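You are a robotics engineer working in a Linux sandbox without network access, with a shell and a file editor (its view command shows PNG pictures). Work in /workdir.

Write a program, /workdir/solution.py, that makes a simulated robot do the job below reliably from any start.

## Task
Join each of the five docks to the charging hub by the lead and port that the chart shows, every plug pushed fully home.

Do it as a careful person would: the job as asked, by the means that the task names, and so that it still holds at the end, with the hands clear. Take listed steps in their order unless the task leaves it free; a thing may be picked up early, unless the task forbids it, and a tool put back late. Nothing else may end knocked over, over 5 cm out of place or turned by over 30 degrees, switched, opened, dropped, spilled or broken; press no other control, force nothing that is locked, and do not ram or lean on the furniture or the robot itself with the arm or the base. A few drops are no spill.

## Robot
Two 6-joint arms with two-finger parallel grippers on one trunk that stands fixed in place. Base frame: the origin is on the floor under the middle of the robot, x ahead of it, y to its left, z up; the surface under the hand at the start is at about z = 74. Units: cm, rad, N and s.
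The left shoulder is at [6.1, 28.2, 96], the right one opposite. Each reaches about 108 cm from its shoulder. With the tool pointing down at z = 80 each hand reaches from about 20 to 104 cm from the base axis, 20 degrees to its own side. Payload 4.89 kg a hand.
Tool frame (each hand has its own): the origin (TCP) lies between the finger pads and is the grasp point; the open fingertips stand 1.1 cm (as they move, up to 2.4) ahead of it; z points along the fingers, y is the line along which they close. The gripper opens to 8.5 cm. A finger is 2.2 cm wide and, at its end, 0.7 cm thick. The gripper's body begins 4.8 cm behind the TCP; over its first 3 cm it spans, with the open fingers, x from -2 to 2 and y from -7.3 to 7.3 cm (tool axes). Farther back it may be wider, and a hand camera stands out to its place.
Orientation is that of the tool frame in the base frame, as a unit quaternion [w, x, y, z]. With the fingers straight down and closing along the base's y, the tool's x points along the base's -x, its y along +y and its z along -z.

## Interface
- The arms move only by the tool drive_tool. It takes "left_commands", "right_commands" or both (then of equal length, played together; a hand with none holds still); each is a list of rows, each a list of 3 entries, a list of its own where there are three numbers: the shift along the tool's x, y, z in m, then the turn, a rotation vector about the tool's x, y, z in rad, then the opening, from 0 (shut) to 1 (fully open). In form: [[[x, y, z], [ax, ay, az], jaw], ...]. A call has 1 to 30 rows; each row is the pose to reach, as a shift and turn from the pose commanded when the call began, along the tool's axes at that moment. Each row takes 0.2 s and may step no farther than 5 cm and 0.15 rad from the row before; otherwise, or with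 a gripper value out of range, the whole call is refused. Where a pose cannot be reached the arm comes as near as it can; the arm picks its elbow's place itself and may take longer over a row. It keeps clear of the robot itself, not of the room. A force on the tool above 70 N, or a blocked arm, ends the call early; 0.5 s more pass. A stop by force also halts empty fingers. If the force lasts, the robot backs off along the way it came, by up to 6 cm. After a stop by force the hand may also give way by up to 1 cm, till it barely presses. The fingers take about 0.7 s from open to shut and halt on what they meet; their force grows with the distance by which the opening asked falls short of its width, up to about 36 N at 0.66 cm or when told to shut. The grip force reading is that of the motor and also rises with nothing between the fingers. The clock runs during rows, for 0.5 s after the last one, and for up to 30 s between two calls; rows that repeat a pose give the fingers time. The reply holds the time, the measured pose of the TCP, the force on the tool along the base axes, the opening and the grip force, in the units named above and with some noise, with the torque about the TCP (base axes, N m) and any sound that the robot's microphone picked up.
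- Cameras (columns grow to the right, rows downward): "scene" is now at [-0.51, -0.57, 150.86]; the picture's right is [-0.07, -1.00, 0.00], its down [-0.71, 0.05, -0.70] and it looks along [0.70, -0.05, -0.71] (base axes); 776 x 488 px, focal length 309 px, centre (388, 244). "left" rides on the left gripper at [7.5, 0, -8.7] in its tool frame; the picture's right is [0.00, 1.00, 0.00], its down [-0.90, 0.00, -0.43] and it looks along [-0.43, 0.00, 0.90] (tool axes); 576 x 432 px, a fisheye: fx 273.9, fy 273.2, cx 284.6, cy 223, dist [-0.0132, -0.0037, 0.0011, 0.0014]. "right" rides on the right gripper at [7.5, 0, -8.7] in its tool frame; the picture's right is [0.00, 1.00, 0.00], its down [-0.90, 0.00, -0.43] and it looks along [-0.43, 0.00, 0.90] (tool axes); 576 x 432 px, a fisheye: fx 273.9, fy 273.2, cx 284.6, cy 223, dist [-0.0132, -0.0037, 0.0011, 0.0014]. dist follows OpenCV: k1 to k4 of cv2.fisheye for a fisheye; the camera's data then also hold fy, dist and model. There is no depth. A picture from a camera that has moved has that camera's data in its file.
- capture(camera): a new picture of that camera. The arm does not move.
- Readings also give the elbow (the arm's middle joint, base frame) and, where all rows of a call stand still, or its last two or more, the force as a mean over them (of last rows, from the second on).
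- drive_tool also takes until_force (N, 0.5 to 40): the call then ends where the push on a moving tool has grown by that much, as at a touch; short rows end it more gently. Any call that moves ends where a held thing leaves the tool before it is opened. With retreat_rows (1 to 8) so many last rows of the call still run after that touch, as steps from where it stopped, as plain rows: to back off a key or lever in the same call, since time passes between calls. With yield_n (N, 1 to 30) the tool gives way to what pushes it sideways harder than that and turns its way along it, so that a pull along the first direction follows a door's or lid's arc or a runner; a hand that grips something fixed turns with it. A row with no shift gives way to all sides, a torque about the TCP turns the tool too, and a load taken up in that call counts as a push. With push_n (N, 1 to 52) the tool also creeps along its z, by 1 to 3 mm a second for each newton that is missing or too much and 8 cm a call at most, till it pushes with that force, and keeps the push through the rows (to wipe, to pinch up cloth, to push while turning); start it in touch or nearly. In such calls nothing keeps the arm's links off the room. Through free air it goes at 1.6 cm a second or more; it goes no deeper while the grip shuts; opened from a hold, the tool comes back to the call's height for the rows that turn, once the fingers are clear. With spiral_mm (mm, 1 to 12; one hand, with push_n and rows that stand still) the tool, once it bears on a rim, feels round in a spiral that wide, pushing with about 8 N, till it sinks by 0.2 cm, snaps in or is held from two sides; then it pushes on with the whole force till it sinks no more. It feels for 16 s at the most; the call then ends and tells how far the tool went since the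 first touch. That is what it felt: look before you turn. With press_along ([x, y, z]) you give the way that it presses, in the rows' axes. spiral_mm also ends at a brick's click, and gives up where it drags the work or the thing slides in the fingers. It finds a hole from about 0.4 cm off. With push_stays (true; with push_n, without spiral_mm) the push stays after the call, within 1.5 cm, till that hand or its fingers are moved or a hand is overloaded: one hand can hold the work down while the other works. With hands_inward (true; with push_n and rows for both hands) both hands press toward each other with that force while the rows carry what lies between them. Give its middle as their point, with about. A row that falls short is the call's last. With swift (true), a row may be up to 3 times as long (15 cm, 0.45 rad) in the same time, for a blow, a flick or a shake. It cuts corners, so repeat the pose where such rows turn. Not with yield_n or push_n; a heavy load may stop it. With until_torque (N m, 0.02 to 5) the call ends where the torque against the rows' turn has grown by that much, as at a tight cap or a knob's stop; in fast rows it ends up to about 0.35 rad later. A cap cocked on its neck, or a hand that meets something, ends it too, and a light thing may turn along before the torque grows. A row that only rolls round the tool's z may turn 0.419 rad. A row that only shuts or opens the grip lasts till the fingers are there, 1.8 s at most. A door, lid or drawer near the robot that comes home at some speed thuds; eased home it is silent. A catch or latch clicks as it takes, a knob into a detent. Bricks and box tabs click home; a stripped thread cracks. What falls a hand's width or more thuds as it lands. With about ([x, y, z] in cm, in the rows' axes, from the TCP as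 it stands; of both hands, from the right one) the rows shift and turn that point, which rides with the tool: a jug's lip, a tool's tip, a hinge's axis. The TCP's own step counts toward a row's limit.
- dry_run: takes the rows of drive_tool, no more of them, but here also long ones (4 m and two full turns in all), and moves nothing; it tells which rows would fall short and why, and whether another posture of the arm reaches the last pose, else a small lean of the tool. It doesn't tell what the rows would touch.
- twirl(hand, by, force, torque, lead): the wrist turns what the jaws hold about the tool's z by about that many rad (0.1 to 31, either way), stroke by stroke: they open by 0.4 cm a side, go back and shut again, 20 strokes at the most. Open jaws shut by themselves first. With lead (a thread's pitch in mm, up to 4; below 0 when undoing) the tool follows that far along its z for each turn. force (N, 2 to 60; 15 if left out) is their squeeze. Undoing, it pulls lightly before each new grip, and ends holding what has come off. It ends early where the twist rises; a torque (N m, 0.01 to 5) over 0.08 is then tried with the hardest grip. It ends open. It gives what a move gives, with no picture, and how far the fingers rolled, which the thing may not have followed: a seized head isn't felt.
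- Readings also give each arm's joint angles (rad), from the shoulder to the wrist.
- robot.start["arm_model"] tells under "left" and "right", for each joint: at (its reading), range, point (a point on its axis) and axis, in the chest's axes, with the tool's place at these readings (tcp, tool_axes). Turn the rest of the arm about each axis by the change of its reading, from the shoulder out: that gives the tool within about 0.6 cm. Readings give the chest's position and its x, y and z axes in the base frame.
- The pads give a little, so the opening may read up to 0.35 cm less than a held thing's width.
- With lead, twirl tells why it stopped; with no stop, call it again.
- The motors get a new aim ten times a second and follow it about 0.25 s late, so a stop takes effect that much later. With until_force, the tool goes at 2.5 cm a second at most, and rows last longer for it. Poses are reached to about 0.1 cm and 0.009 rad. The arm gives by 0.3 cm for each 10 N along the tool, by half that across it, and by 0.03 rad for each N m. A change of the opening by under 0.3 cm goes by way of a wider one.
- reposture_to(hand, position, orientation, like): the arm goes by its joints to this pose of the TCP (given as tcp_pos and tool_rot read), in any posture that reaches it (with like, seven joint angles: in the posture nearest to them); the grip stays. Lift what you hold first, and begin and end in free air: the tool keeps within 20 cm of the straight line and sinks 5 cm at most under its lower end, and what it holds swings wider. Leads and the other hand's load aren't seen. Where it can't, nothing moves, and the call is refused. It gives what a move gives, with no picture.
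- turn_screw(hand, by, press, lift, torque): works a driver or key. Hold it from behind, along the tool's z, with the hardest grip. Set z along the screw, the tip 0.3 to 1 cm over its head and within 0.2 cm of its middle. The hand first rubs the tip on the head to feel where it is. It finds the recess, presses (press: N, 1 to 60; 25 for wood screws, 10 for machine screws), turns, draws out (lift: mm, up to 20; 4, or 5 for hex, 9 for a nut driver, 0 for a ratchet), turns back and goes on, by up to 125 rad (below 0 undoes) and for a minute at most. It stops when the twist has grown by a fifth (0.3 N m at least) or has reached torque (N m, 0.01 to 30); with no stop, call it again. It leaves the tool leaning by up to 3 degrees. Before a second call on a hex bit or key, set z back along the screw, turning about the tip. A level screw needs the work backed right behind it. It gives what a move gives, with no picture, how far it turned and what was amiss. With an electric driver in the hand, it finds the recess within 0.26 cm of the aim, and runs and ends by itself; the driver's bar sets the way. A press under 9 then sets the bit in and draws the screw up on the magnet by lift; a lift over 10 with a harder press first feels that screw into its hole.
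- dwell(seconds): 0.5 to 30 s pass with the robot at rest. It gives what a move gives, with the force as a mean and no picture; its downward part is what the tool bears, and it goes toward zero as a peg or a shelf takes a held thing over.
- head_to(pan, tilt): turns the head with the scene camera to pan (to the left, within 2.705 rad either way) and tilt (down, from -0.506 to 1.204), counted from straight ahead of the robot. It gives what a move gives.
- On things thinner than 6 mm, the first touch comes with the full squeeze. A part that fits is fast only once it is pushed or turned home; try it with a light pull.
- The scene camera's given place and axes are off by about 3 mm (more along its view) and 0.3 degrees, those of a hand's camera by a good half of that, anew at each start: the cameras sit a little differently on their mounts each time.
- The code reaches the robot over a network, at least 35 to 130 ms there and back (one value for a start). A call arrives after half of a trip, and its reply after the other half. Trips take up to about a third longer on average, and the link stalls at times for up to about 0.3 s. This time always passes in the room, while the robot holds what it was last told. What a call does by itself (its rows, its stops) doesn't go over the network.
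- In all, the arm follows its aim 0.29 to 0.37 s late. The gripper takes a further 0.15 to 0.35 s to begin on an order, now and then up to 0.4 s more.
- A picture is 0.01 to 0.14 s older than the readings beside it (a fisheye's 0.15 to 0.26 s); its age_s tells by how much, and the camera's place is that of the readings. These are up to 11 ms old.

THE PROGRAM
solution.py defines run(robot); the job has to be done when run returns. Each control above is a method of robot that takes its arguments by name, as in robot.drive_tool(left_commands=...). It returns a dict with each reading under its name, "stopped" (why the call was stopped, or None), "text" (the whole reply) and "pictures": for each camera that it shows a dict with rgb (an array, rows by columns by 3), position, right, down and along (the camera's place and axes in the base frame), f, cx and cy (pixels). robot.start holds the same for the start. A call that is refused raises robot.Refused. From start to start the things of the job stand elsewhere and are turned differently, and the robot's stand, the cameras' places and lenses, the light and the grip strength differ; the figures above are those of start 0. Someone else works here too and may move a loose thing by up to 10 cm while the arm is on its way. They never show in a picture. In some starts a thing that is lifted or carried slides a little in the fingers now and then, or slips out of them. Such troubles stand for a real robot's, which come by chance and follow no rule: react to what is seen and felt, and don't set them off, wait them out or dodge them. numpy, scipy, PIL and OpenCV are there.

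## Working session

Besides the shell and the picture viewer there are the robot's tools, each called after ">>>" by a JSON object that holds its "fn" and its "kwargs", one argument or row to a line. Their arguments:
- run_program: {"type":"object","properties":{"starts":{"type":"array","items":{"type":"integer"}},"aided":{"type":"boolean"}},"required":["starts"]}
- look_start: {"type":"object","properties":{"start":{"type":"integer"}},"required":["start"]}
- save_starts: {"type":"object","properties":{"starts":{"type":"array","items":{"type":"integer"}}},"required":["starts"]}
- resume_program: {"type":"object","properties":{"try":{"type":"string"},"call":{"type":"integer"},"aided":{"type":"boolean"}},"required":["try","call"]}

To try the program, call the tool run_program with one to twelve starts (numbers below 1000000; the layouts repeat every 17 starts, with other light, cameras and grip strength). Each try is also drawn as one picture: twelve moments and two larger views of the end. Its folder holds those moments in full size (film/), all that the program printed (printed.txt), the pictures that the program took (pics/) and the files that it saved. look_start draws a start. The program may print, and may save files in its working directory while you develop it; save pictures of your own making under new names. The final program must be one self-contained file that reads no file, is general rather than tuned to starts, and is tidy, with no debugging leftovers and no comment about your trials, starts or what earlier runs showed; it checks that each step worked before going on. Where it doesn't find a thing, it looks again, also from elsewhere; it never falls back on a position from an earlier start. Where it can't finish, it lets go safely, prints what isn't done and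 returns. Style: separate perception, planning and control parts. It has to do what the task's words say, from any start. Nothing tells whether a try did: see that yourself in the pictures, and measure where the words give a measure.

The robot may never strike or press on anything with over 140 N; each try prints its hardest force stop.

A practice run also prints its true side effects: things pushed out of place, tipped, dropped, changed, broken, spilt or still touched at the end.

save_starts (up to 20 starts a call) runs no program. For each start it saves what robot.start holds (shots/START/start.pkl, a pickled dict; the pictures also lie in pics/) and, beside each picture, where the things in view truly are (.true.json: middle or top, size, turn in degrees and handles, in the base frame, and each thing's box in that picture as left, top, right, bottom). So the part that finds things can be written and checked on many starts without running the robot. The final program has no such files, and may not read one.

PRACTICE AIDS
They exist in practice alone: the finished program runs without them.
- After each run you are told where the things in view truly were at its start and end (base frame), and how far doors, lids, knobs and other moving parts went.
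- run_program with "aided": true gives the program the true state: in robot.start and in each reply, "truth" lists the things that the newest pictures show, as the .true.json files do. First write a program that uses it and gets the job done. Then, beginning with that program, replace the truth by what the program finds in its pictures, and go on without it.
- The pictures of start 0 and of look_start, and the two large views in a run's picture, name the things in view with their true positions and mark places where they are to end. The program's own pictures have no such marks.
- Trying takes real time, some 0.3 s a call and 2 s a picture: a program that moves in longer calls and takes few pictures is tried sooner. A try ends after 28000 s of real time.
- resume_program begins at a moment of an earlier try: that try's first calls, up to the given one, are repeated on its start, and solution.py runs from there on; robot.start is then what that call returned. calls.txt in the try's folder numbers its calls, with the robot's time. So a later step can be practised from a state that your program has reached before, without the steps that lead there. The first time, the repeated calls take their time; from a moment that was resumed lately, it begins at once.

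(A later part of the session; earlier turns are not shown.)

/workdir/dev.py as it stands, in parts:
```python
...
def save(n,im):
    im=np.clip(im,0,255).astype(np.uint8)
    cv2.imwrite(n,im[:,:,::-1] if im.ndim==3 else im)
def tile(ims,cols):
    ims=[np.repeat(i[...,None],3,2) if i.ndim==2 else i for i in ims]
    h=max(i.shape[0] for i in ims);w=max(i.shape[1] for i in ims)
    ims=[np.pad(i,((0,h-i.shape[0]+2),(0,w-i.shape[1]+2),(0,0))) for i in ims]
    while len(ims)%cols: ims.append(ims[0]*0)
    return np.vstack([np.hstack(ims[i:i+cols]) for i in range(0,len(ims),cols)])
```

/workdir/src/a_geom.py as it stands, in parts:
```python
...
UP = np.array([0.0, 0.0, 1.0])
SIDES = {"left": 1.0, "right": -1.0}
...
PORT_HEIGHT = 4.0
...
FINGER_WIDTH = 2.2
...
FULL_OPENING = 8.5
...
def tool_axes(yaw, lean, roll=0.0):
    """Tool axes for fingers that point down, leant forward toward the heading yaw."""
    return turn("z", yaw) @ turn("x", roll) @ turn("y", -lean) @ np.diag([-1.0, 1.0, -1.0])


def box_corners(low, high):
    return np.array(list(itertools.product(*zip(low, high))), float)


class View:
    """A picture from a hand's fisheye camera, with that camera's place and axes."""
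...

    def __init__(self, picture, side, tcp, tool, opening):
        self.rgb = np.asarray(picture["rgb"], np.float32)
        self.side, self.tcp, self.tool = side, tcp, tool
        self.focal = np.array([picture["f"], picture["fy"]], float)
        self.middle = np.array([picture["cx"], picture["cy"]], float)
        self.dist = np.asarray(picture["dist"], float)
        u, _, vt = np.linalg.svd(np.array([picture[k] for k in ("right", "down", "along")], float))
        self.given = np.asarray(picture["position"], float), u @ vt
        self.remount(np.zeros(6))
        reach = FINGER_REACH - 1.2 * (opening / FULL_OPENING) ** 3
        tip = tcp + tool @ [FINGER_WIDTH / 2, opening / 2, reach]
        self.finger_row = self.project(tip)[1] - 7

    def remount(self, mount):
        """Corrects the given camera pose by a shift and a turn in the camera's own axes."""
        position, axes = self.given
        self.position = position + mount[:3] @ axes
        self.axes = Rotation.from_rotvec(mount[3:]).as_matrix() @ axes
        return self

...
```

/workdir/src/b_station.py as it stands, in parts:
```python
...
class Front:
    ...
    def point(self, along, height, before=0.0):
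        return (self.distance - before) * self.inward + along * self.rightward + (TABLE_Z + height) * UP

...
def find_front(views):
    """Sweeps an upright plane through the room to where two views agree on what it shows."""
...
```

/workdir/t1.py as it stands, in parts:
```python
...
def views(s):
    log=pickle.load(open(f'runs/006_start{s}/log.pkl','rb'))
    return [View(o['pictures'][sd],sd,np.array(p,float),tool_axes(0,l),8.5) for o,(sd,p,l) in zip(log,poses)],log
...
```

```bash
cd /workdir && cat src/b_station.py src/d_leads.py
```

```text
# ---------------------------------------------------------------------------
# Perception: the hub and the docks
# ---------------------------------------------------------------------------

@dataclass
class Front:
    """The upright plane in which the fronts of the hub and the docks stand."""
    distance: float
    yaw: float

    @property
    def inward(self):
        return heading(self.yaw)

    @property
    def rightward(self):
        return heading(self.yaw - np.pi / 2)

    def point(self, along, height, before=0.0):
        return (self.distance - before) * self.inward + along * self.rightward + (TABLE_Z + height) * UP

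    def along(self, point):
        return point @ self.rightward

    def before(self, point):
        return self.distance - point @ self.inward

    def picture(self, view, along, heights, past_fingers=False):
        points = grid(self.point(0.0, 0.0), self.rightward, UP, along, heights)
        rgb, seen = view.sample(points, past_fingers=past_fingers)
        return rgb.mean(axis=2), seen


def find_front(views):
    """Sweeps an upright plane through the room to where two views agree on what it shows."""
    def agreement(front, step):
        along, heights = np.arange(-60, 60, step), np.arange(5.0, 0.5, -step)
        details, both = [], True
        for view in views:
            grey, seen = front.picture(view, along, heights)
            grey = np.log(grey + 10)
            details.append(cv2.GaussianBlur(grey, (0, 0), 0.7) - cv2.blur(grey, (13, 1)))
            both = both & seen
        a, b = (np.clip(d, -0.25, 0.25) * both for d in details)
        return (a * b).sum() / np.sqrt((a * a).sum() * (b * b).sum() + 1e-9)

    def best(distances, yaws, step):
        fronts = [Front(d, y) for d in distances for y in yaws]
        scores = [agreement(f, step) for f in fronts]
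        return fronts[int(np.argmax(scores))], max(scores)

    front, _ = best(np.arange(64, 98, 0.6), np.arange(-0.3, 0.31, 0.03), 0.4)
    front, score = best(front.distance + np.arange(-0.6, 0.61, 0.15),
                        front.yaw + np.arange(-0.03, 0.031, 0.005), 0.2)
    return front if score > 0.3 else None


def soft_box(xs, ys, width, height, blur):
    def edge(values, size):
        return 1 / (1 + np.exp(np.clip(1.7 * (np.abs(values) - size / 2) / blur, -30, 30)))
    return np.outer(edge(ys, height), edge(xs, width))


def port_pattern(kind, step, blur):
    """A hub's port is a light rim on a dark front, a dock's a dark slot in a light one."""
    xs, ys = step * np.arange(-round(1.1 / step), round(1.1 / step) + 1), \
        step * np.arange(-round(0.6 / step), round(0.6 / step) + 1)
    if kind is WIDE:
        pattern = soft_box(xs, ys, 1.52, 0.76, blur) - 1.25 * soft_box(xs, ys, 1.34, 0.58, blur)
    else:
        pattern = -soft_box(xs, ys, 0.95, 0.38, blur)
    return pattern.astype(np.float32)


def peak_offset(values):
    a, b, c = values
    return 0.5 * (a - c) / min(a - 2 * b + c, -1e-9)


def spot_ports(view, front, kind, span, past_fingers=False):
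    """The points on the front, within span, at which a view shows ports for this kind of plug."""
    step = 0.04
    along = np.arange(span[0] - 1.2, span[1] + 1.2, step)
    heights = np.arange(PORT_HEIGHT + 1.3, PORT_HEIGHT - 1.3, -step)
    grey, seen = front.picture(view, along, heights, past_fingers)
    blur = 0.8 * np.linalg.norm(front.point(np.mean(span), PORT_HEIGHT) - view.position) / view.focal[0]
    pattern = port_pattern(kind, step, blur)
    rows, columns = pattern.shape
    score = cv2.matchTemplate(grey, pattern, cv2.TM_CCOEFF_NORMED)
    peaks = (score == ndimage.maximum_filter(score, (41, 61))) & (score > (0.5 if kind is WIDE else 0.75))
    found = []
    for r, c in np.argwhere(peaks[1:-1, 1:-1]) + 1:
        window = np.s_[r:r + rows, c:c + columns]
        if seen[window].all() and grey[window].std() > 0.08 * grey[window].mean():
            row = r + rows // 2 + peak_offset(score[r - 1:r + 2, c])
            column = c + columns // 2 + peak_offset(score[r, c - 1:c + 2])
            found.append(front.point(along[0] + step * column, heights[0] - step * row))
    return found


# ---------------------------------------------------------------------------
# Perception: the leads and their plugs
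# ---------------------------------------------------------------------------

def ramp(values, low, high):
    return np.clip((values - low) / (high - low), 0.0, 1.0)


def colour_shares(relative):
    """How much of each lead colour there is in RGB values given relative to a grey ground."""
    r, g, b = np.moveaxis(np.log(np.maximum(relative, 0.0) + 0.15), -1, 0)
    warmth = (g - b) / np.maximum(r - b, 0.05)
    coolness = (g - r) / np.maximum(b - r, 0.05)
    return {
        "blue": ramp(b - r, 0.2, 0.9) * ramp(-coolness, -1.0, -0.8),
        "green": ramp(g - r, 0.1, 0.6) * ramp(coolness, 0.9, 1.1) * ramp(g - b, 0.0, 0.1),
        "red": ramp(r - g, 0.2, 0.9) * ramp(-warmth, -0.5, -0.35),
        "yellow": ramp(g - b, 0.25, 0.95) * ramp(warmth, 0.35, 0.5) * ramp(-warmth, -1.25, -1.05),
    }


class LeadPicture:
    """A view of the table in front of the hub, split up by the colours of the leads."""

    def __init__(self, view, front):
        self.view = view
        pixels = view.pixels()
        points, self.distance = view.on_level(pixels, TABLE_Z + 0.45)
        before = front.before(points)
        self.table = view.sees(pixels) & (before > 0.6) & (before < 50) & (np.abs(front.along(points)) < 62)
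        rgb = cv2.GaussianBlur(view.rgb, (0, 0), 0.6)
        ground = np.median(rgb[self.table], axis=0) if self.table.any() else rgb.mean(axis=(0, 1))
        relative = rgb / ground
        self.brightness = relative.min(axis=2)
        coarse = np.where(self.table, self.brightness, 1.0)[::6, ::6]
        shade = cv2.resize(ndimage.percentile_filter(coarse, 40, 13), self.table.shape[::-1])
        self.shares = colour_shares(relative)
        tinted = np.clip(3 * sum(self.shares.values()), 0, 1)
        self.shares["white"] = ramp(self.brightness / shade, 1.2, 1.7) * (1 - tinted)

    def others(self, colour):
        return np.max([share for name, share in self.shares.items() if name != colour], axis=0)

    def thick_spots(self, colour):
        """Points on the table where this colour is too thick to be a cable, thickest first."""
        mask = ((self.shares[colour] > 0.5) & self.table).astype(np.uint8)
        radius = cv2.distanceTransform(mask, cv2.DIST_L2, 5) * self.distance / self.view.focal[0]
        labels, count = ndimage.label((radius > 0.36) & (self.distance < 55))
        spots = []
        for label, window in enumerate(ndimage.find_objects(labels), 1):
            part = radius[window] * (labels[window] == label)
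            row, column = ndimage.center_of_mass(part > 0.75 * part.max())
            pixel = np.array([column + window[1].start, row + window[0].start])
            if part.max() < 1.6:
                spots.append((part.max(), self.view.on_level(pixel, TABLE_Z + 0.45)[0]))
        return [point for _, point in sorted(spots, key=lambda spot: -spot[0])]


@dataclass
class Plug:
    """A plug's pose: the middle of its body, its heading, and how it is pitched and rolled."""
    colour: str
    kind: Kind
    centre: np.ndarray
    yaw: float
    pitch: float = 0.0
    roll: float = 0.0
    misfit: float = 1.0

    @property
    def axes(self):
        return Rotation.from_euler("ZYX", [self.yaw, self.pitch, self.roll]).as_matrix()

    @property
    def key(self):
        return self.colour, self.kind

    def place(self, local):
        return self.centre + np.asarray(local) @ self.axes.T


def plug_parts(kind):
    """Corner points of a plug's convex parts in its own axes: body, sleeve, cable and shell."""
    half = np.array([BODY_LENGTH, kind.width, kind.height]) / 2
    insets = 0.12 * (1 - np.eye(3))
    body = np.vstack([box_corners(inset - half, half - inset) for inset in insets])

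    def rod(*rings):
        angles = np.arange(8) * np.pi / 4
        return np.array([[x, r * np.cos(a), r * np.sin(a)] for x, r in rings for a in angles])

    end = -half[0] - SLEEVE_LENGTH
    shell = np.array([kind.shell_length, kind.shell_width / 2, kind.shell_height / 2])
    return (body, rod((-half[0] + 0.2, 0.34), (end, 0.27)),
            rod((end + 0.2, CABLE_RADIUS), (end - 1.0, CABLE_RADIUS)),
            box_corners([half[0] - 0.2, -shell[1], -shell[2]], shell + [half[0], 0, 0]))


PLUG_PARTS = {kind: plug_parts(kind) for kind in KINDS}


def cover(corners, pixels):
    """How much of each pixel the convex hull of the projected corners covers."""
    hull = cv2.convexHull(corners.astype(np.float32), returnPoints=False)[:, 0]
    hull = corners[hull]
    edges = np.roll(hull, -1, axis=0) - hull
    normals = edges[:, ::-1] * [1, -1] / np.maximum(np.linalg.norm(edges, axis=1, keepdims=True), 1e-9)
    outside = (pixels @ normals.T - (hull * normals).sum(axis=1)).max(axis=1)
    return 0.5 - 0.5 * np.tanh(outside)


class Outline:
    """Compares a plug's outline with its colour in some pictures, near a given point."""

    def __init__(self, pictures, colour, near, reach=3.4, past_fingers=False):
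        self.patches = []
        for picture in pictures:
            view = picture.view
            radius = reach * view.focal[0] / np.linalg.norm(near - view.position)
            stride = max(1, round(radius / 32))
            offsets = np.arange(-int(radius), int(radius) + 1, stride)
            offsets = np.stack(np.meshgrid(offsets, offsets), axis=-1).reshape(-1, 2)
            pixels = np.round(view.project(near)).astype(int) + offsets[np.hypot(*offsets.T) < radius]
            pixels = pixels[view.sees(pixels, past_fingers)]
            at = pixels[:, 1], pixels[:, 0]
            known = 1 - picture.others(colour)[at]
            if not past_fingers:
                known *= np.where(picture.table[at], 1.0, 0.0 if colour == "white" else 1.0)
            self.patches.append((view, pixels.astype(float), picture.shares[colour][at], known))

    def _layers(self, plug):
        parts = [plug.place(part) for part in PLUG_PARTS[plug.kind]]
        for view, pixels, share, known in self.patches:
            body, sleeve, cable, shell = (cover(view.project(part), pixels) for part in parts)
            drawn = np.maximum(body, np.maximum(sleeve, cable))
            if plug.colour == "white":
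                drawn = np.maximum(drawn, np.minimum(shell, share))
            yield drawn, share, known

    def residuals(self, plug):
        return np.concatenate([(drawn - share) * known for drawn, share, known in self._layers(plug)])

    def misfit(self, plug):
        """The squared mismatch as a share of the plug's area in the pictures."""
        area = sum((drawn * known).sum() for drawn, _, known in self._layers(plug))
        return (self.residuals(plug) ** 2).sum() / max(area, 1.0) if area > 20 else 9.0

    def fit(self, build, start, priors=None, rounds=12):
        """The plug build(values) that fits best; priors(values) adds residuals."""
        def residuals(values):
            extra = priors(values) if priors else []
            return np.concatenate([self.residuals(build(values)), extra])

        def jacobian(values):
            base = residuals(values)
            return np.stack([(residuals(values + step) - base) / 0.01
                             for step in 0.01 * np.eye(len(values))], axis=1)

        result = least_squares(residuals, np.asarray(start, float), jacobian, x_scale="jac",
                               max_nfev=rounds, xtol=1e-4, ftol=1e-3, method="lm")
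        plug = build(result.x)
        plug.yaw = wrap(plug.yaw)
        plug.misfit = self.misfit(plug)
        return plug


def resting_height(kind, roll):
    return TABLE_Z + (kind.height * abs(np.cos(roll)) + kind.width * abs(np.sin(roll))) / 2


def fit_lying_plug(pictures, colour, near):
    """The plug that best explains a thick spot if it rests on the table, flat or on edge."""
    outline = Outline(pictures, colour, near)

    def lying(kind, roll):
        return lambda v: Plug(colour, kind, np.array([v[0], v[1], resting_height(kind, roll)]), v[2], 0.0, roll)

    yaws = sorted(np.arange(16) * np.pi / 8, key=lambda yaw: outline.misfit(lying(SMALL, 0.0)([*near[:2], yaw])))
    starts = [yaws[0], yaws[0] + np.pi] + [y for y in yaws[1:4] if abs(np.sin(y - yaws[0])) > 0.6][:1]
    rough = min((outline.fit(lying(SMALL, 0.0), [*near[:2], yaw], rounds=8) for yaw in starts),
                key=lambda plug: plug.misfit)
    fits = [outline.fit(lying(kind, roll), [*rough.centre[:2], rough.yaw])
            for kind in KINDS for roll in (0.0, np.pi / 2)]
    return min(fits, key=lambda plug: plug.misfit + 0.02 * plug.roll)
```

```bash
cd /workdir && cat dev.py t1.py t2.py exp_head.py solution.py; ls runs; nproc; free -g
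```

```text
import glob,pickle,numpy as np,cv2
np.set_printoptions(precision=3,suppress=True,linewidth=200)
exec(''.join(open(f).read() for f in sorted(glob.glob('/workdir/src/[a-z]_*.py'))),globals())
def qR(q): return Rotation.from_quat([q[1],q[2],q[3],q[0]]).as_matrix()
def save(n,im):
    im=np.clip(im,0,255).astype(np.uint8)
    cv2.imwrite(n,im[:,:,::-1] if im.ndim==3 else im)
def tile(ims,cols):
    ims=[np.repeat(i[...,None],3,2) if i.ndim==2 else i for i in ims]
    h=max(i.shape[0] for i in ims);w=max(i.shape[1] for i in ims)
    ims=[np.pad(i,((0,h-i.shape[0]+2),(0,w-i.shape[1]+2),(0,0))) for i in ims]
    while len(ims)%cols: ims.append(ims[0]*0)
    return np.vstack([np.hstack(ims[i:i+cols]) for i in range(0,len(ims),cols)])
from dev import *
import time
poses=[('left',[58,24,100],.15),('right',[58,-22,100],.15),('left',[58,22,92],.75),('right',[58,-18,92],.75),('left',[72,6,106],.85)]
def views(s):
    log=pickle.load(open(f'runs/006_start{s}/log.pkl','rb'))
    return [View(o['pictures'][sd],sd,np.array(p,float),tool_axes(0,l),8.5) for o,(sd,p,l) in zip(log,poses)],log
if __name__=='__main__':
  ims=[]
  for s in range(12):
    V,_=views(s); t=time.time()
    f=find_front(V[2:4]); 
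    print(s,round(f.distance,2),round(f.yaw,3),round(time.time()-t,1),round(V[0].finger_row))
    for v in V[2:4]:
        mid=f.along(v.position)
        for kind in KINDS:
            P=[p for a in np.arange(-30,31,10) for p in spot_ports(v,f,kind,(mid+a-5.2,mid+a+5.2))]
            print('   ',v.side,kind.name,[(round(float(p[1]),1),round(float(p[2]),1)) for p in P]) if s<4 else None
        g,seen=f.picture(v,np.arange(-55,55,.06),np.arange(7,-.5,-.06))
        if s<6: ims.append(255*(g*seen/255)**.7)
  save('v/a.png',tile(ims,1))
from dev import *
from t1 import views
import time
ims=[];errs=[]
for s in range(12):
    V,log=views(s); f=find_front(V[2:4])
    truth={t['name']:t for o in log for t in o['truth']}
    for v in V[:2]:
        t=time.time(); P=LeadPicture(v,f); out=[]
        for c in COLOURS:
            for sp in P.thick_spots(c):
                p=fit_lying_plug([P],c,sp)
                tt=min((truth[f'{c} {k.name} plug'] for k in KINDS),key=lambda t:np.linalg.norm(t['centre']-p.centre))
                e=p.centre-tt['centre']; ey=np.degrees(wrap(2*(p.yaw-np.radians(tt['yaw']+90)))/2)
                dist=np.linalg.norm(p.centre-v.position)
                bad=np.linalg.norm(e)>0.9 or abs(ey)>6 or p.kind.name not in tt['name'] or p.roll>0 or abs(p.yaw)>1.2
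                errs.append((dist,p.misfit,ey,bad))
                if bad: print(s,v.side,c,p.kind.name,tt['name'].split()[1],p.centre[:2].round(0),e[:2].round(1),'yaw',round(ey),round(p.yaw,1),'roll',round(p.roll,1),'mis',round(p.misfit,2),'d',round(dist))
        if s in (1,3,8):
            sh=P.shares; col=dict(blue=(0,0,255),red=(255,0,0),green=(0,255,0),yellow=(255,255,0),white=(255,255,255))
            ims.append((sum(sh[c][...,None]*col[c] for c in COLOURS)+40*P.table[...,None])[:280])
errs=np.array(errs,float); print(len(errs),time.time()-t,'misfit good',np.percentile(errs[errs[:,3]==0,1],[10,50,90,100]),'yaw sd',errs[errs[:,3]==0,2].std())
save('v/a.png',tile(ims,2))
import numpy as np, pickle
from scipy.spatial.transform import Rotation as Rot
np.set_printoptions(precision=3,suppress=True,linewidth=200)
def qR(q): return Rot.from_quat([q[1],q[2],q[3],q[0]]).as_matrix()
def toolR(yaw,pitch):
    R0=np.diag([-1.,1,-1])
    return Rot.from_euler('z',yaw).as_matrix()@Rot.from_euler('y',-pitch).as_matrix()@R0
class Arm:
    def __init__(s,robot,side,jaw=1.):
        s.r=robot;s.side=side;s.p=np.array(robot.start[side+'_tcp_pos'],float);s.R=qR(robot.start[side+'_tool_rot']);s.jaw=jaw
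    def show(s,o,tag):
        k=s.side+'_'
        extra=[l for l in o['text'].split('\n') if not l.startswith(('left','right','chest','head','t:'))]
        s.mp=np.array(o[k+'tcp_pos']); s.mR=qR(o[k+'tool_rot'])
        print(tag,'t',o['t'],'cmd',s.p,'err',s.mp-s.p,'rot',Rot.from_matrix(s.mR@s.R.T).as_rotvec(),'F',o[k+'force'],o.get(k+'mean force'),'T',o[k+'wrist_torque'],'w',o[k+'gripper_width'],o[k+'finger_force'],extra)
    def go(s,p,R=None,jaw=None,step=4.,hold=0,tag='go',**kw):
        if jaw is None: jaw=s.jaw
        if R is None: R=s.R
        d=s.R.T@(np.array(p)-s.p); rv=Rot.from_matrix(s.R.T@R).as_rotvec()
        n=int(max(1,np.ceil(np.linalg.norm(d)/step),np.ceil(np.linalg.norm(rv)/0.14)))
        rows=[[list(d*k/n/100),list(rv*k/n),jaw] for k in range(1,n+1)]
        rows+= [rows[-1]]*hold
        o=s.r.drive_tool(**{s.side+'_commands':rows},**kw)
        s.p=np.array(p,float);s.R=R;s.jaw=jaw
        s.show(o,tag)
        if o['stopped'] or 'push_n' in kw: s.p=s.mp.copy()
        return o
    def cap(s):
        o=s.r.capture(camera=s.side)
        if 'truth' in o:
            t=o['truth']
            s.truth=t
        return o
def truths(o):
    t=o['truth']
    return t
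import numpy as np, pickle
from scipy.spatial.transform import Rotation as Rot
np.set_printoptions(precision=3,suppress=True,linewidth=200)
def qR(q): return Rot.from_quat([q[1],q[2],q[3],q[0]]).as_matrix()
def toolR(yaw,pitch):
    R0=np.diag([-1.,1,-1])
    return Rot.from_euler('z',yaw).as_matrix()@Rot.from_euler('y',-pitch).as_matrix()@R0
class Arm:
    def __init__(s,robot,side,jaw=1.):
        s.r=robot;s.side=side;s.p=np.array(robot.start[side+'_tcp_pos'],float);s.R=qR(robot.start[side+'_tool_rot']);s.jaw=jaw
    def show(s,o,tag):
        k=s.side+'_'
        extra=[l for l in o['text'].split('\n') if not l.startswith(('left','right','chest','head','t:'))]
        s.mp=np.array(o[k+'tcp_pos']); s.mR=qR(o[k+'tool_rot'])
        print(tag,'t',o['t'],'cmd',s.p,'err',s.mp-s.p,'rot',Rot.from_matrix(s.mR@s.R.T).as_rotvec(),'F',o[k+'force'],o.get(k+'mean force'),'T',o[k+'wrist_torque'],'w',o[k+'gripper_width'],o[k+'finger_force'],extra)
    def go(s,p,R=None,jaw=None,step=4.,hold=0,tag='go',**kw):
        if jaw is None: jaw=s.jaw
        if R is None: R=s.R
        d=s.R.T@(np.array(p)-s.p); rv=Rot.from_matrix(s.R.T@R).as_rotvec()
        n=int(max(1,np.ceil(np.linalg.norm(d)/step),np.ceil(np.linalg.norm(rv)/0.14)))
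        rows=[[list(d*k/n/100),list(rv*k/n),jaw] for k in range(1,n+1)]
        rows+= [rows[-1]]*hold
        o=s.r.drive_tool(**{s.side+'_commands':rows},**kw)
        s.p=np.array(p,float);s.R=R;s.jaw=jaw
        s.show(o,tag)
        if o['stopped'] or 'push_n' in kw: s.p=s.mp.copy()
        return o
    def cap(s):
        o=s.r.capture(camera=s.side)
        if 'truth' in o:
            t=o['truth']
            s.truth=t
        return o
def truths(o):
    t=o['truth']
    return t
def rows(s,p,R,n):
    d=s.R.T@(np.array(p)-s.p); rv=Rot.from_matrix(s.R.T@R).as_rotvec()
    s.p=np.array(p,float);s.R=R
    r=[[list(d*k/n/100),list(rv*k/n),s.jaw] for k in range(1,n+1)]
    return r+[r[-1]]*2
def both(robot,L,R,pl,Rl,pr,Rr):
    n=1
    for s,p,Q in ((L,pl,Rl),(R,pr,Rr)):
        n=max(n,int(np.ceil(np.linalg.norm(np.array(p)-s.p)/4.5)),int(np.ceil(Rot.from_matrix(s.R.T@Q).magnitude()/0.14)))
    o=robot.drive_tool(left_commands=rows(L,pl,Rl,n),right_commands=rows(R,pr,Rr,n))
    L.show(o,'L');R.show(o,'R')
def run(robot):
    L=Arm(robot,'left');R=Arm(robot,'right')
    log=[]
    def cap(c,tag):
        o=robot.capture(camera=c); o['tag']=tag; log.append(o)
    both(robot,L,R,[58,24,100],toolR(0,.15),[58,-22,100],toolR(0,.15))
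    cap('left','survey');cap('right','survey')
    both(robot,L,R,[58,22,92],toolR(0,.75),[58,-18,92],toolR(0,.75))
    cap('left','over');cap('right','over')
    both(robot,L,R,[72,6,106],toolR(0,.85),[45,-42,100],toolR(0,.15))
    cap('left','chart')
    both(robot,L,R,[45,44,100],toolR(0,.15),[45,-42,100],toolR(0,.15))
    cap('scene','park')
    pickle.dump(log,open('log.pkl','wb'))
    for side,a in (('left',L),('right',R)):
        sg=1 if side=='left' else -1
        for p,yaw in (([82,-sg*10,80],0),([82,-sg*20,80],0),([82,-sg*30,80],0),([82,sg*48,80],0),([78,sg*40,77],1.5),([78,sg*40,77],-1.5),([78,0,77],1.5),([78,0,77],-1.5),([72,sg*30,77],2.8),([72,sg*30,77],-2.8),([72,0,77],2.8),([72,0,77],-2.8)):
            if robot.start['head pan, tilt'][0]!=-0.07: break
            d=a.R.T@(np.array(p)-a.p); rv=Rot.from_matrix(a.R.T@toolR(yaw,.3)).as_rotvec()
            o=robot.dry_run(**{side+'_commands':[[list(d/100),list(rv),1.]]})
            print(side,p,yaw,o['text'][:400],[k for k in o if k not in ('text','stopped')])
002_start1
003_start0
004_start0
005_start0
006_start0
006_start1
006_start10
006_start11
006_start2
006_start3
006_start4
006_start5
006_start6
006_start7
006_start8
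006_start9
2
               total        used        free      shared  buff/cache   available
Mem:               3           0           3           0           0           3
Swap:              0           0           0
```

View /workdir/start0/pics/000_scene.png

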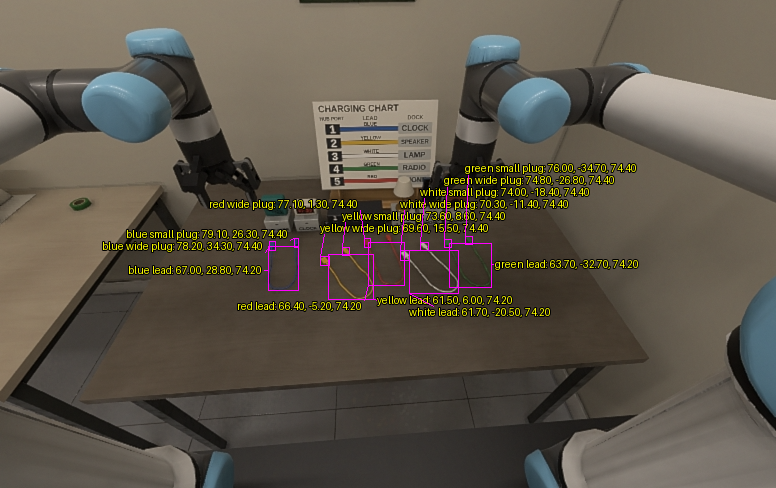

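```bash
cd /workdir && cat > t3.py <<'E'
from dev import *
from t1 import views
V,log=views(1)
V2,log2=views(5)
save('v/a.png',tile([V[0].rgb,V[2].rgb,V[4].rgb,V2[1].rgb,V2[3].rgb,V2[4].rgb],3))
print([ (t['name'],np.round(t['centre'],1).tolist(),t.get('size'),t.get('yaw')) for t in log[-1]['truth']])
print(log[-1]['truth'][0])
E
python3 t3.py; ls runs/003_start0/pics runs/004_start0/pics
```

```text
[('yellow lead', [55.7, -8.1, 74.2], None, None), ('yellow wide plug', [66.5, -2.2, 74.4], [1.7, 0.9, 4.4], -80.0), ('yellow small plug', [68.2, -10.0, 74.4], [1.4, 0.8, 4.2], -81.0), ('blue lead', [47.1, 14.8, 74.2], None, None), ('blue wide plug', [58.9, 19.0, 74.4], [1.7, 0.9, 4.4], -89.0), ('blue small plug', [58.8, 11.0, 74.4], [1.4, 0.8, 4.2], -89.0), ('white lead', [53.4, -25.2, 74.2], None, None), ('white wide plug', [65.6, -22.3, 74.4], [1.7, 0.9, 4.4], -95.0), ('white small plug', [64.8, -30.2, 74.4], [1.4, 0.8, 4.2], -95.0), ('red lead', [56.2, -9.5, 74.4], None, None), ('red wide plug', [69.0, -6.3, 74.4], [1.7, 0.9, 4.4], -91.0), ('red small plug', [66.9, -14.2, 74.4], [1.4, 0.8, 4.2], -93.0), ('green lead', [53.7, -47.4, 74.2], None, None), ('green wide plug', [63.6, -39.7, 74.4], [1.7, 0.9, 4.4], -71.0), ('green small plug', [66.1, -47.3, 74.4], [1.4, 0.8, 4.2], -71.0)]
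{'name': 'yellow lead', 'centre': [55.7, -8.1, 74.2], 'corners': [[48.0, -6.8, 74.2], [49.4, -11.9, 74.2], [66.3, -10.3, 74.4], [64.4, -2.6, 74.4]], 'top_z': 74.5}
runs/003_start0/pics:
000_left.json
000_left.png
000_right.json
000_right.png
000_scene.json
000_scene.png
002_scene.json
002_scene.png
004_left.json
004_left.png
006_left.json
006_left.png
009_left.json
009_left.png
011_left.json
011_left.png
013_left.json
013_left.png
016_left.json
016_left.png
018_left.json
018_left.png
020_left.json
020_left.png
024_right.json
024_right.png
027_right.json
027_right.png
029_right.json
029_right.png
031_right.json
031_right.png
034_right.json
034_right.png
036_right.json
036_right.png

runs/004_start0/pics:
000_left.json
000_left.png
000_right.json
000_right.png
000_scene.json
000_scene.png
004_left.json
004_left.png
023_left.json
023_left.png
026_left.json
026_left.png
028_left.json
028_left.png
030_left.json
030_left.png
033_left.json
033_left.png
035_left.json
035_left.png
037_left.json
037_left.png
040_left.json
040_left.png
041_scene.json
041_scene.png
057_left.json
057_left.png
```

View /workdir/v/a.png

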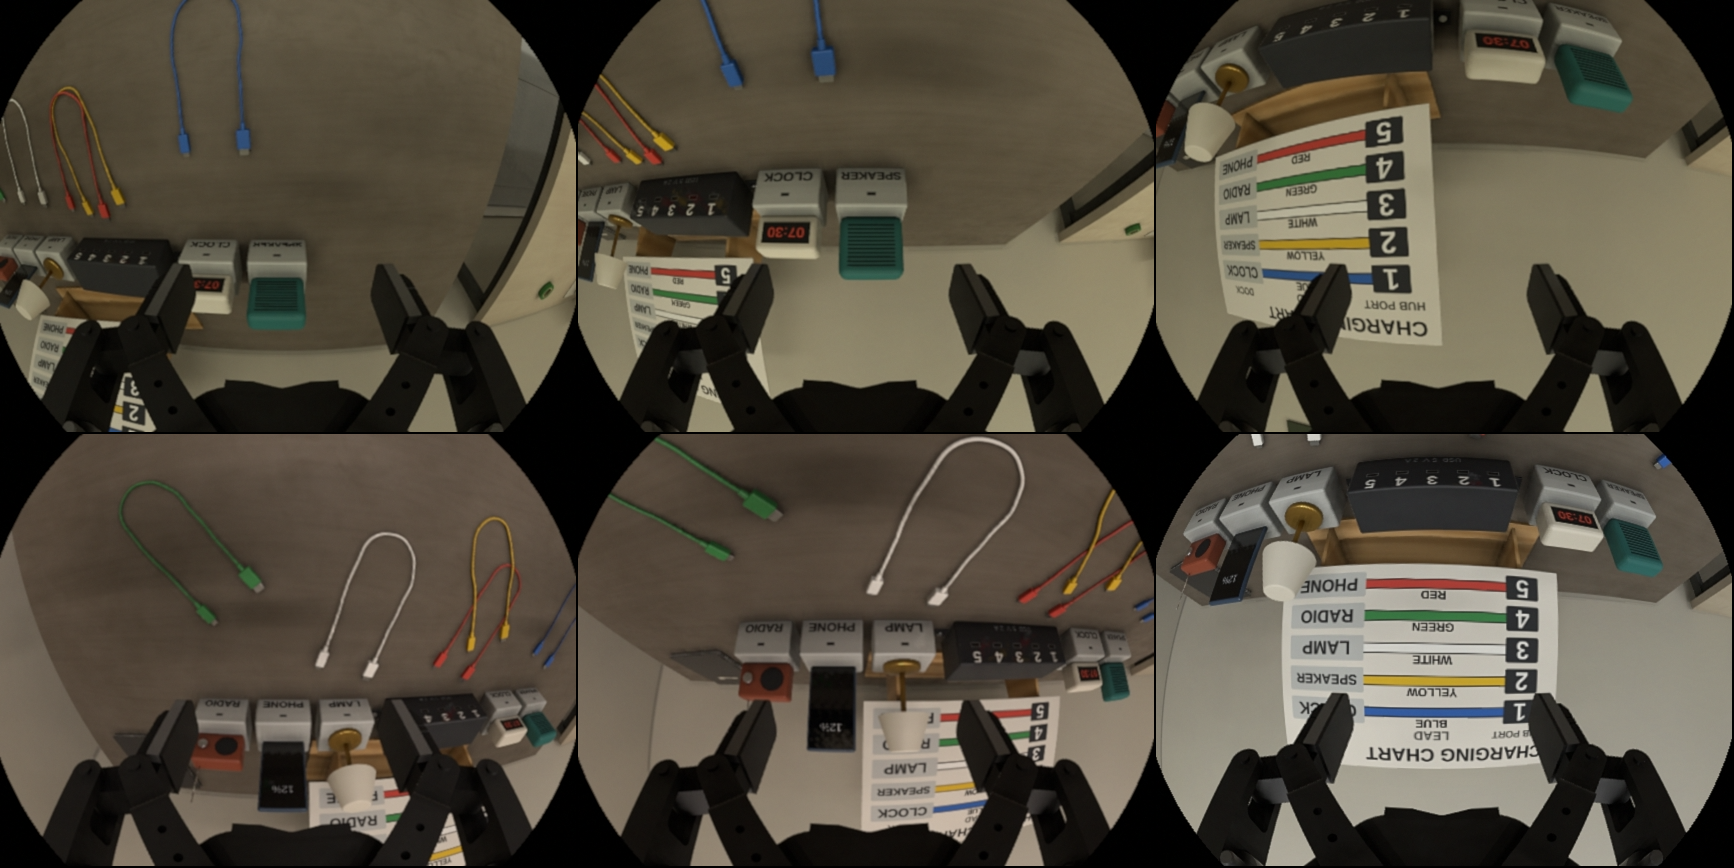

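```bash
cd /workdir && python3 - <<'E'
s=open('src/a_geom.py').read()
s=s.replace('''def box_corners(low, high):''','''@dataclass
class Pose:
    """A pose of the tool: its TCP and the angles that tool_axes takes."""
    tcp: np.ndarray
    yaw: float = 0.0
    lean: float = 0.0
    roll: float = 0.0

    @classmethod
    def of(cls, tcp, tool):
        yaw, roll, pitch = Rotation.from_matrix(tool @ tool_axes(0.0, 0.0)).as_euler("ZXY")
        return cls(np.array(tcp, float), yaw, -pitch, roll)

    @classmethod
    def aiming(cls, target, local, yaw, lean, roll=0.0):
        """The pose with these angles in which the tool's point local lies at target."""
        return cls(target - tool_axes(yaw, lean, roll) @ local, yaw, lean, roll)

    @property
    def angles(self):
        return np.array([self.yaw, self.lean, self.roll])

    @property
    def tool(self):
        return tool_axes(*self.angles)

    def place(self, local):
        return self.tcp + np.asarray(local) @ self.tool.T

    def shifted(self, shift):
        return Pose(self.tcp + shift, *self.angles)

    def at_height(self, z):
        return self.shifted((z - self.tcp[2]) * UP)

    def toward(self, other, share):
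        return Pose(self.tcp + share * (other.tcp - self.tcp), *(self.angles + share * (other.angles - self.angles)))


def box_corners(low, high):''')
s=s.replace('''    def __init__(self, picture, side, tcp, tool, opening):
        self.rgb = np.asarray(picture["rgb"], np.float32)
        self.side, self.tcp, self.tool = side, tcp, tool
''','''    def __init__(self, picture, side, pose, opening, mount):
        self.rgb = np.asarray(picture["rgb"], np.float32)
        self.side, self.pose, self.opening = side, pose, opening
''').replace("self.remount(np.zeros(6))","self.remount(mount)").replace("tip = tcp + tool @ [FINGER_WIDTH / 2, opening / 2, reach]","tip = pose.place([FINGER_WIDTH / 2, opening / 2, reach])")
open('src/a_geom.py','w').write(s)
s=open('t1.py').read()
s=s.replace("np.array(p,float),tool_axes(0,l),8.5)","Pose(np.array(p,float),0,l),8.5,np.zeros(6))")
open('t1.py','w').write(s)
E
cat > src/f_control.py <<'E'


# ---------------------------------------------------------------------------
# Control: the hands
# ---------------------------------------------------------------------------

class Setback(Exception):
    """A step did not work out."""


class Hand:
    """One arm with its gripper and camera. Every move starts from the measured pose."""

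    def __init__(self, robot, side):
        self.robot, self.side = robot, side
        self.jaw = 1.0
        self.mount = np.zeros(6)
        self.sounds = []
        self.note(robot.start)

    def note(self, reply):
        def reading(name):
            return reply.get(f"{self.side}_{name}")

        tool = Rotation.from_quat(np.roll(reading("tool_rot"), -1)).as_matrix()
        self.pose = Pose.of(reading("tcp_pos"), tool)
        self.force = np.array(reading("force") if reading("mean force") is None else reading("mean force"), float)
        self.opening = reading("gripper_width")
        self.stopped = reply.get("stopped")
        self.sounds += [line for line in reply.get("text", "").splitlines() if line.startswith("heard")]

    def heard(self, sound):
        return any(sound in line for line in self.sounds)

    def row(self, pose):
        tool = self.pose.tool
        shift = tool.T @ (pose.tcp - self.pose.tcp) / 100
        return [shift.tolist(), Rotation.from_matrix(tool.T @ pose.tool).as_rotvec().tolist(), self.jaw]

    def row_count(self, pose, step):
        by_shift = np.linalg.norm(pose.tcp - self.pose.tcp) / step
        by_turn = np.abs(pose.angles - self.pose.angles).sum() / 0.14
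        return int(np.clip(np.ceil(max(by_shift, by_turn)), 1, 28))

    def rows(self, pose, count, rest):
        rows = [self.row(self.pose.toward(pose, k / count)) for k in range(1, count + 1)]
        return rows + rows[-1:] * rest

    def drive(self, rows, **options):
        self.note(self.robot.drive_tool(**{f"{self.side}_commands": rows}, **options))
        return not self.stopped

    def reaches(self, pose):
        text = self.robot.dry_run(**{f"{self.side}_commands": [self.row(pose)]})["text"]
        return "fall short" not in text

    def move(self, pose, step=4.0, rest=0, **options):
        """Goes straight to a pose; tells whether it got there without a stop."""
        return self.drive(self.rows(pose, self.row_count(pose, step), rest), **options)

    def shift(self, shift, step=4.0, rest=0, **options):
        return self.move(self.pose.shifted(shift), step, rest, **options)

    def settle(self, pose, tolerance=0.06, tries=4):
        """Corrects the small error that friction leaves in a move."""
        for _ in range(tries):
            if np.linalg.norm(pose.tcp - self.pose.tcp) < tolerance \
                    and np.abs(pose.angles - self.pose.angles).max() < 0.012:
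                break
            self.move(pose, rest=1)

    def grip(self, opening, rest=2):
        self.jaw = float(np.clip(opening / FULL_OPENING, 0.0, 1.0))
        self.drive(self.rows(self.pose, 1, rest))

    def look(self):
        picture = self.robot.capture(camera=self.side)["pictures"][self.side]
        return View(picture, self.side, self.pose, self.opening, self.mount)


def move_together(robot, moves):
    """Takes each hand in the list of (hand, pose) straight to its pose, and lets it come to rest."""
    count = max(hand.row_count(pose, 4.0) for hand, pose in moves)
    reply = robot.drive_tool(**{f"{hand.side}_commands": hand.rows(pose, count, 2) for hand, pose in moves})
    for hand, _ in moves:
        hand.note(reply)
    if reply["stopped"]:
        raise Setback(f"a move was stopped: {reply['stopped']}")
E
cat >> src/b_station.py <<'E'


def find_hub(front, views):
    """Where along the front the dark hub stands between the light docks."""
    step = 0.5
    along = np.arange(-60, 60, step)
    profiles = []
    for view in views:
        grey, seen = front.picture(view, along, np.arange(4.6, 2.4, -0.2))
        distance = np.abs(along - front.along(view.position)) + 1000 * ~seen.all(axis=0)
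        profiles.append((np.log(np.median(grey, axis=0) + 10), distance))
    profile = np.where(profiles[0][1] < profiles[1][1], profiles[0][0], profiles[1][0])
    offsets = np.abs(np.arange(-19, 19 + step, step))
    dark, light = offsets < 9.5, offsets > 11.5
    return along[np.argmax(np.convolve(profile, light / light.sum() - dark / dark.sum(), "same")[40:-40]) + 40]
E
cat > collect1.py <<'E'


import pickle
def run(robot):
    H={s:Hand(robot,s) for s in SIDES}; L,R=H['left'],H['right']; log=[]
    def cap(h,tag):
        o=robot.capture(camera=h.side); p=o['pictures'][h.side]
        log.append(dict(tag=tag,picture=p,side=h.side,tcp=h.pose.tcp,angles=h.pose.angles,opening=h.opening,truth=o.get('truth')))
        return View(p,h.side,h.pose,h.opening,h.mount)
    move_together(robot,[(L,Pose(np.array([58,22,92.]),0,.75)),(R,Pose(np.array([58,-18,92.]),0,.75))])
    V=[cap(h,'over') for h in (L,R)]
    f=find_front(V); hub=find_hub(f,V)
    park={s:Pose(np.array([45,43*g,100.]),0,.15) for s,g in SIDES.items()}
    def vp(g,off,yaw,lean,roll): return Pose.aiming(f.point(hub-g*off,PORT_HEIGHT),[1.,0,12],f.yaw+g*yaw,lean,g*roll)
    for spec in ((30,0,.75,0),(19,-.45,.55,.2)):
        move_together(robot,[(h,vp(SIDES[s],*spec)) for s,h in H.items()])
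        cap(L,'close');cap(R,'close')
    for h,o in ((R,L),(L,R)):
        g=SIDES[h.side]
        move_together(robot,[(h,vp(g,13,.45,.85,-.2)),(o,park[o.side])]); cap(h,'close')
        move_together(robot,[(h,vp(g,1,-.1,.65,0))]); cap(h,'close')
        if h is R: move_together(robot,[(h,vp(g,20,0,.65,0).shifted([-8,0,6]))])
    move_together(robot,[(L,Pose(f.point(hub,30,13),f.yaw,1.1))]); cap(L,'chart')
    move_together(robot,[(L,Pose(f.point(hub-20,22,22),f.yaw,.35))])
    move_together(robot,[(L,Pose(f.point(hub-20,22,20),f.yaw,.3)),(R,Pose(f.point(hub+24,22,20),f.yaw,.3))])
    cap(L,'survey');cap(R,'survey')
    pickle.dump(log,open('log.pkl','wb'))
    print(round(f.distance,1),hub)
E
cat src/[a-z]_*.py collect1.py > solution.py
cat > t3.py <<'E'
from dev import *
from t1 import views
for s in range(12):
    V,_=views(s); f=find_front(V[2:4]); print(s,round(f.distance,1),find_hub(f,V[2:4]),end=' | ')
E
python3 t3.py
```

```text
0 85.1 -4.5 | 1 75.2 4.5 | 2 85.1 0.0 | 3 84.8 -8.0 | 4 80.2 -8.5 | 5 79.9 -3.5 | 6 79.6 -15.5 | 7 80.3 -4.0 | 8 85.3 0.5 | 9 74.9 -4.5 | 10 79.9 -8.5 | 11 75.5 -4.0 | 
```

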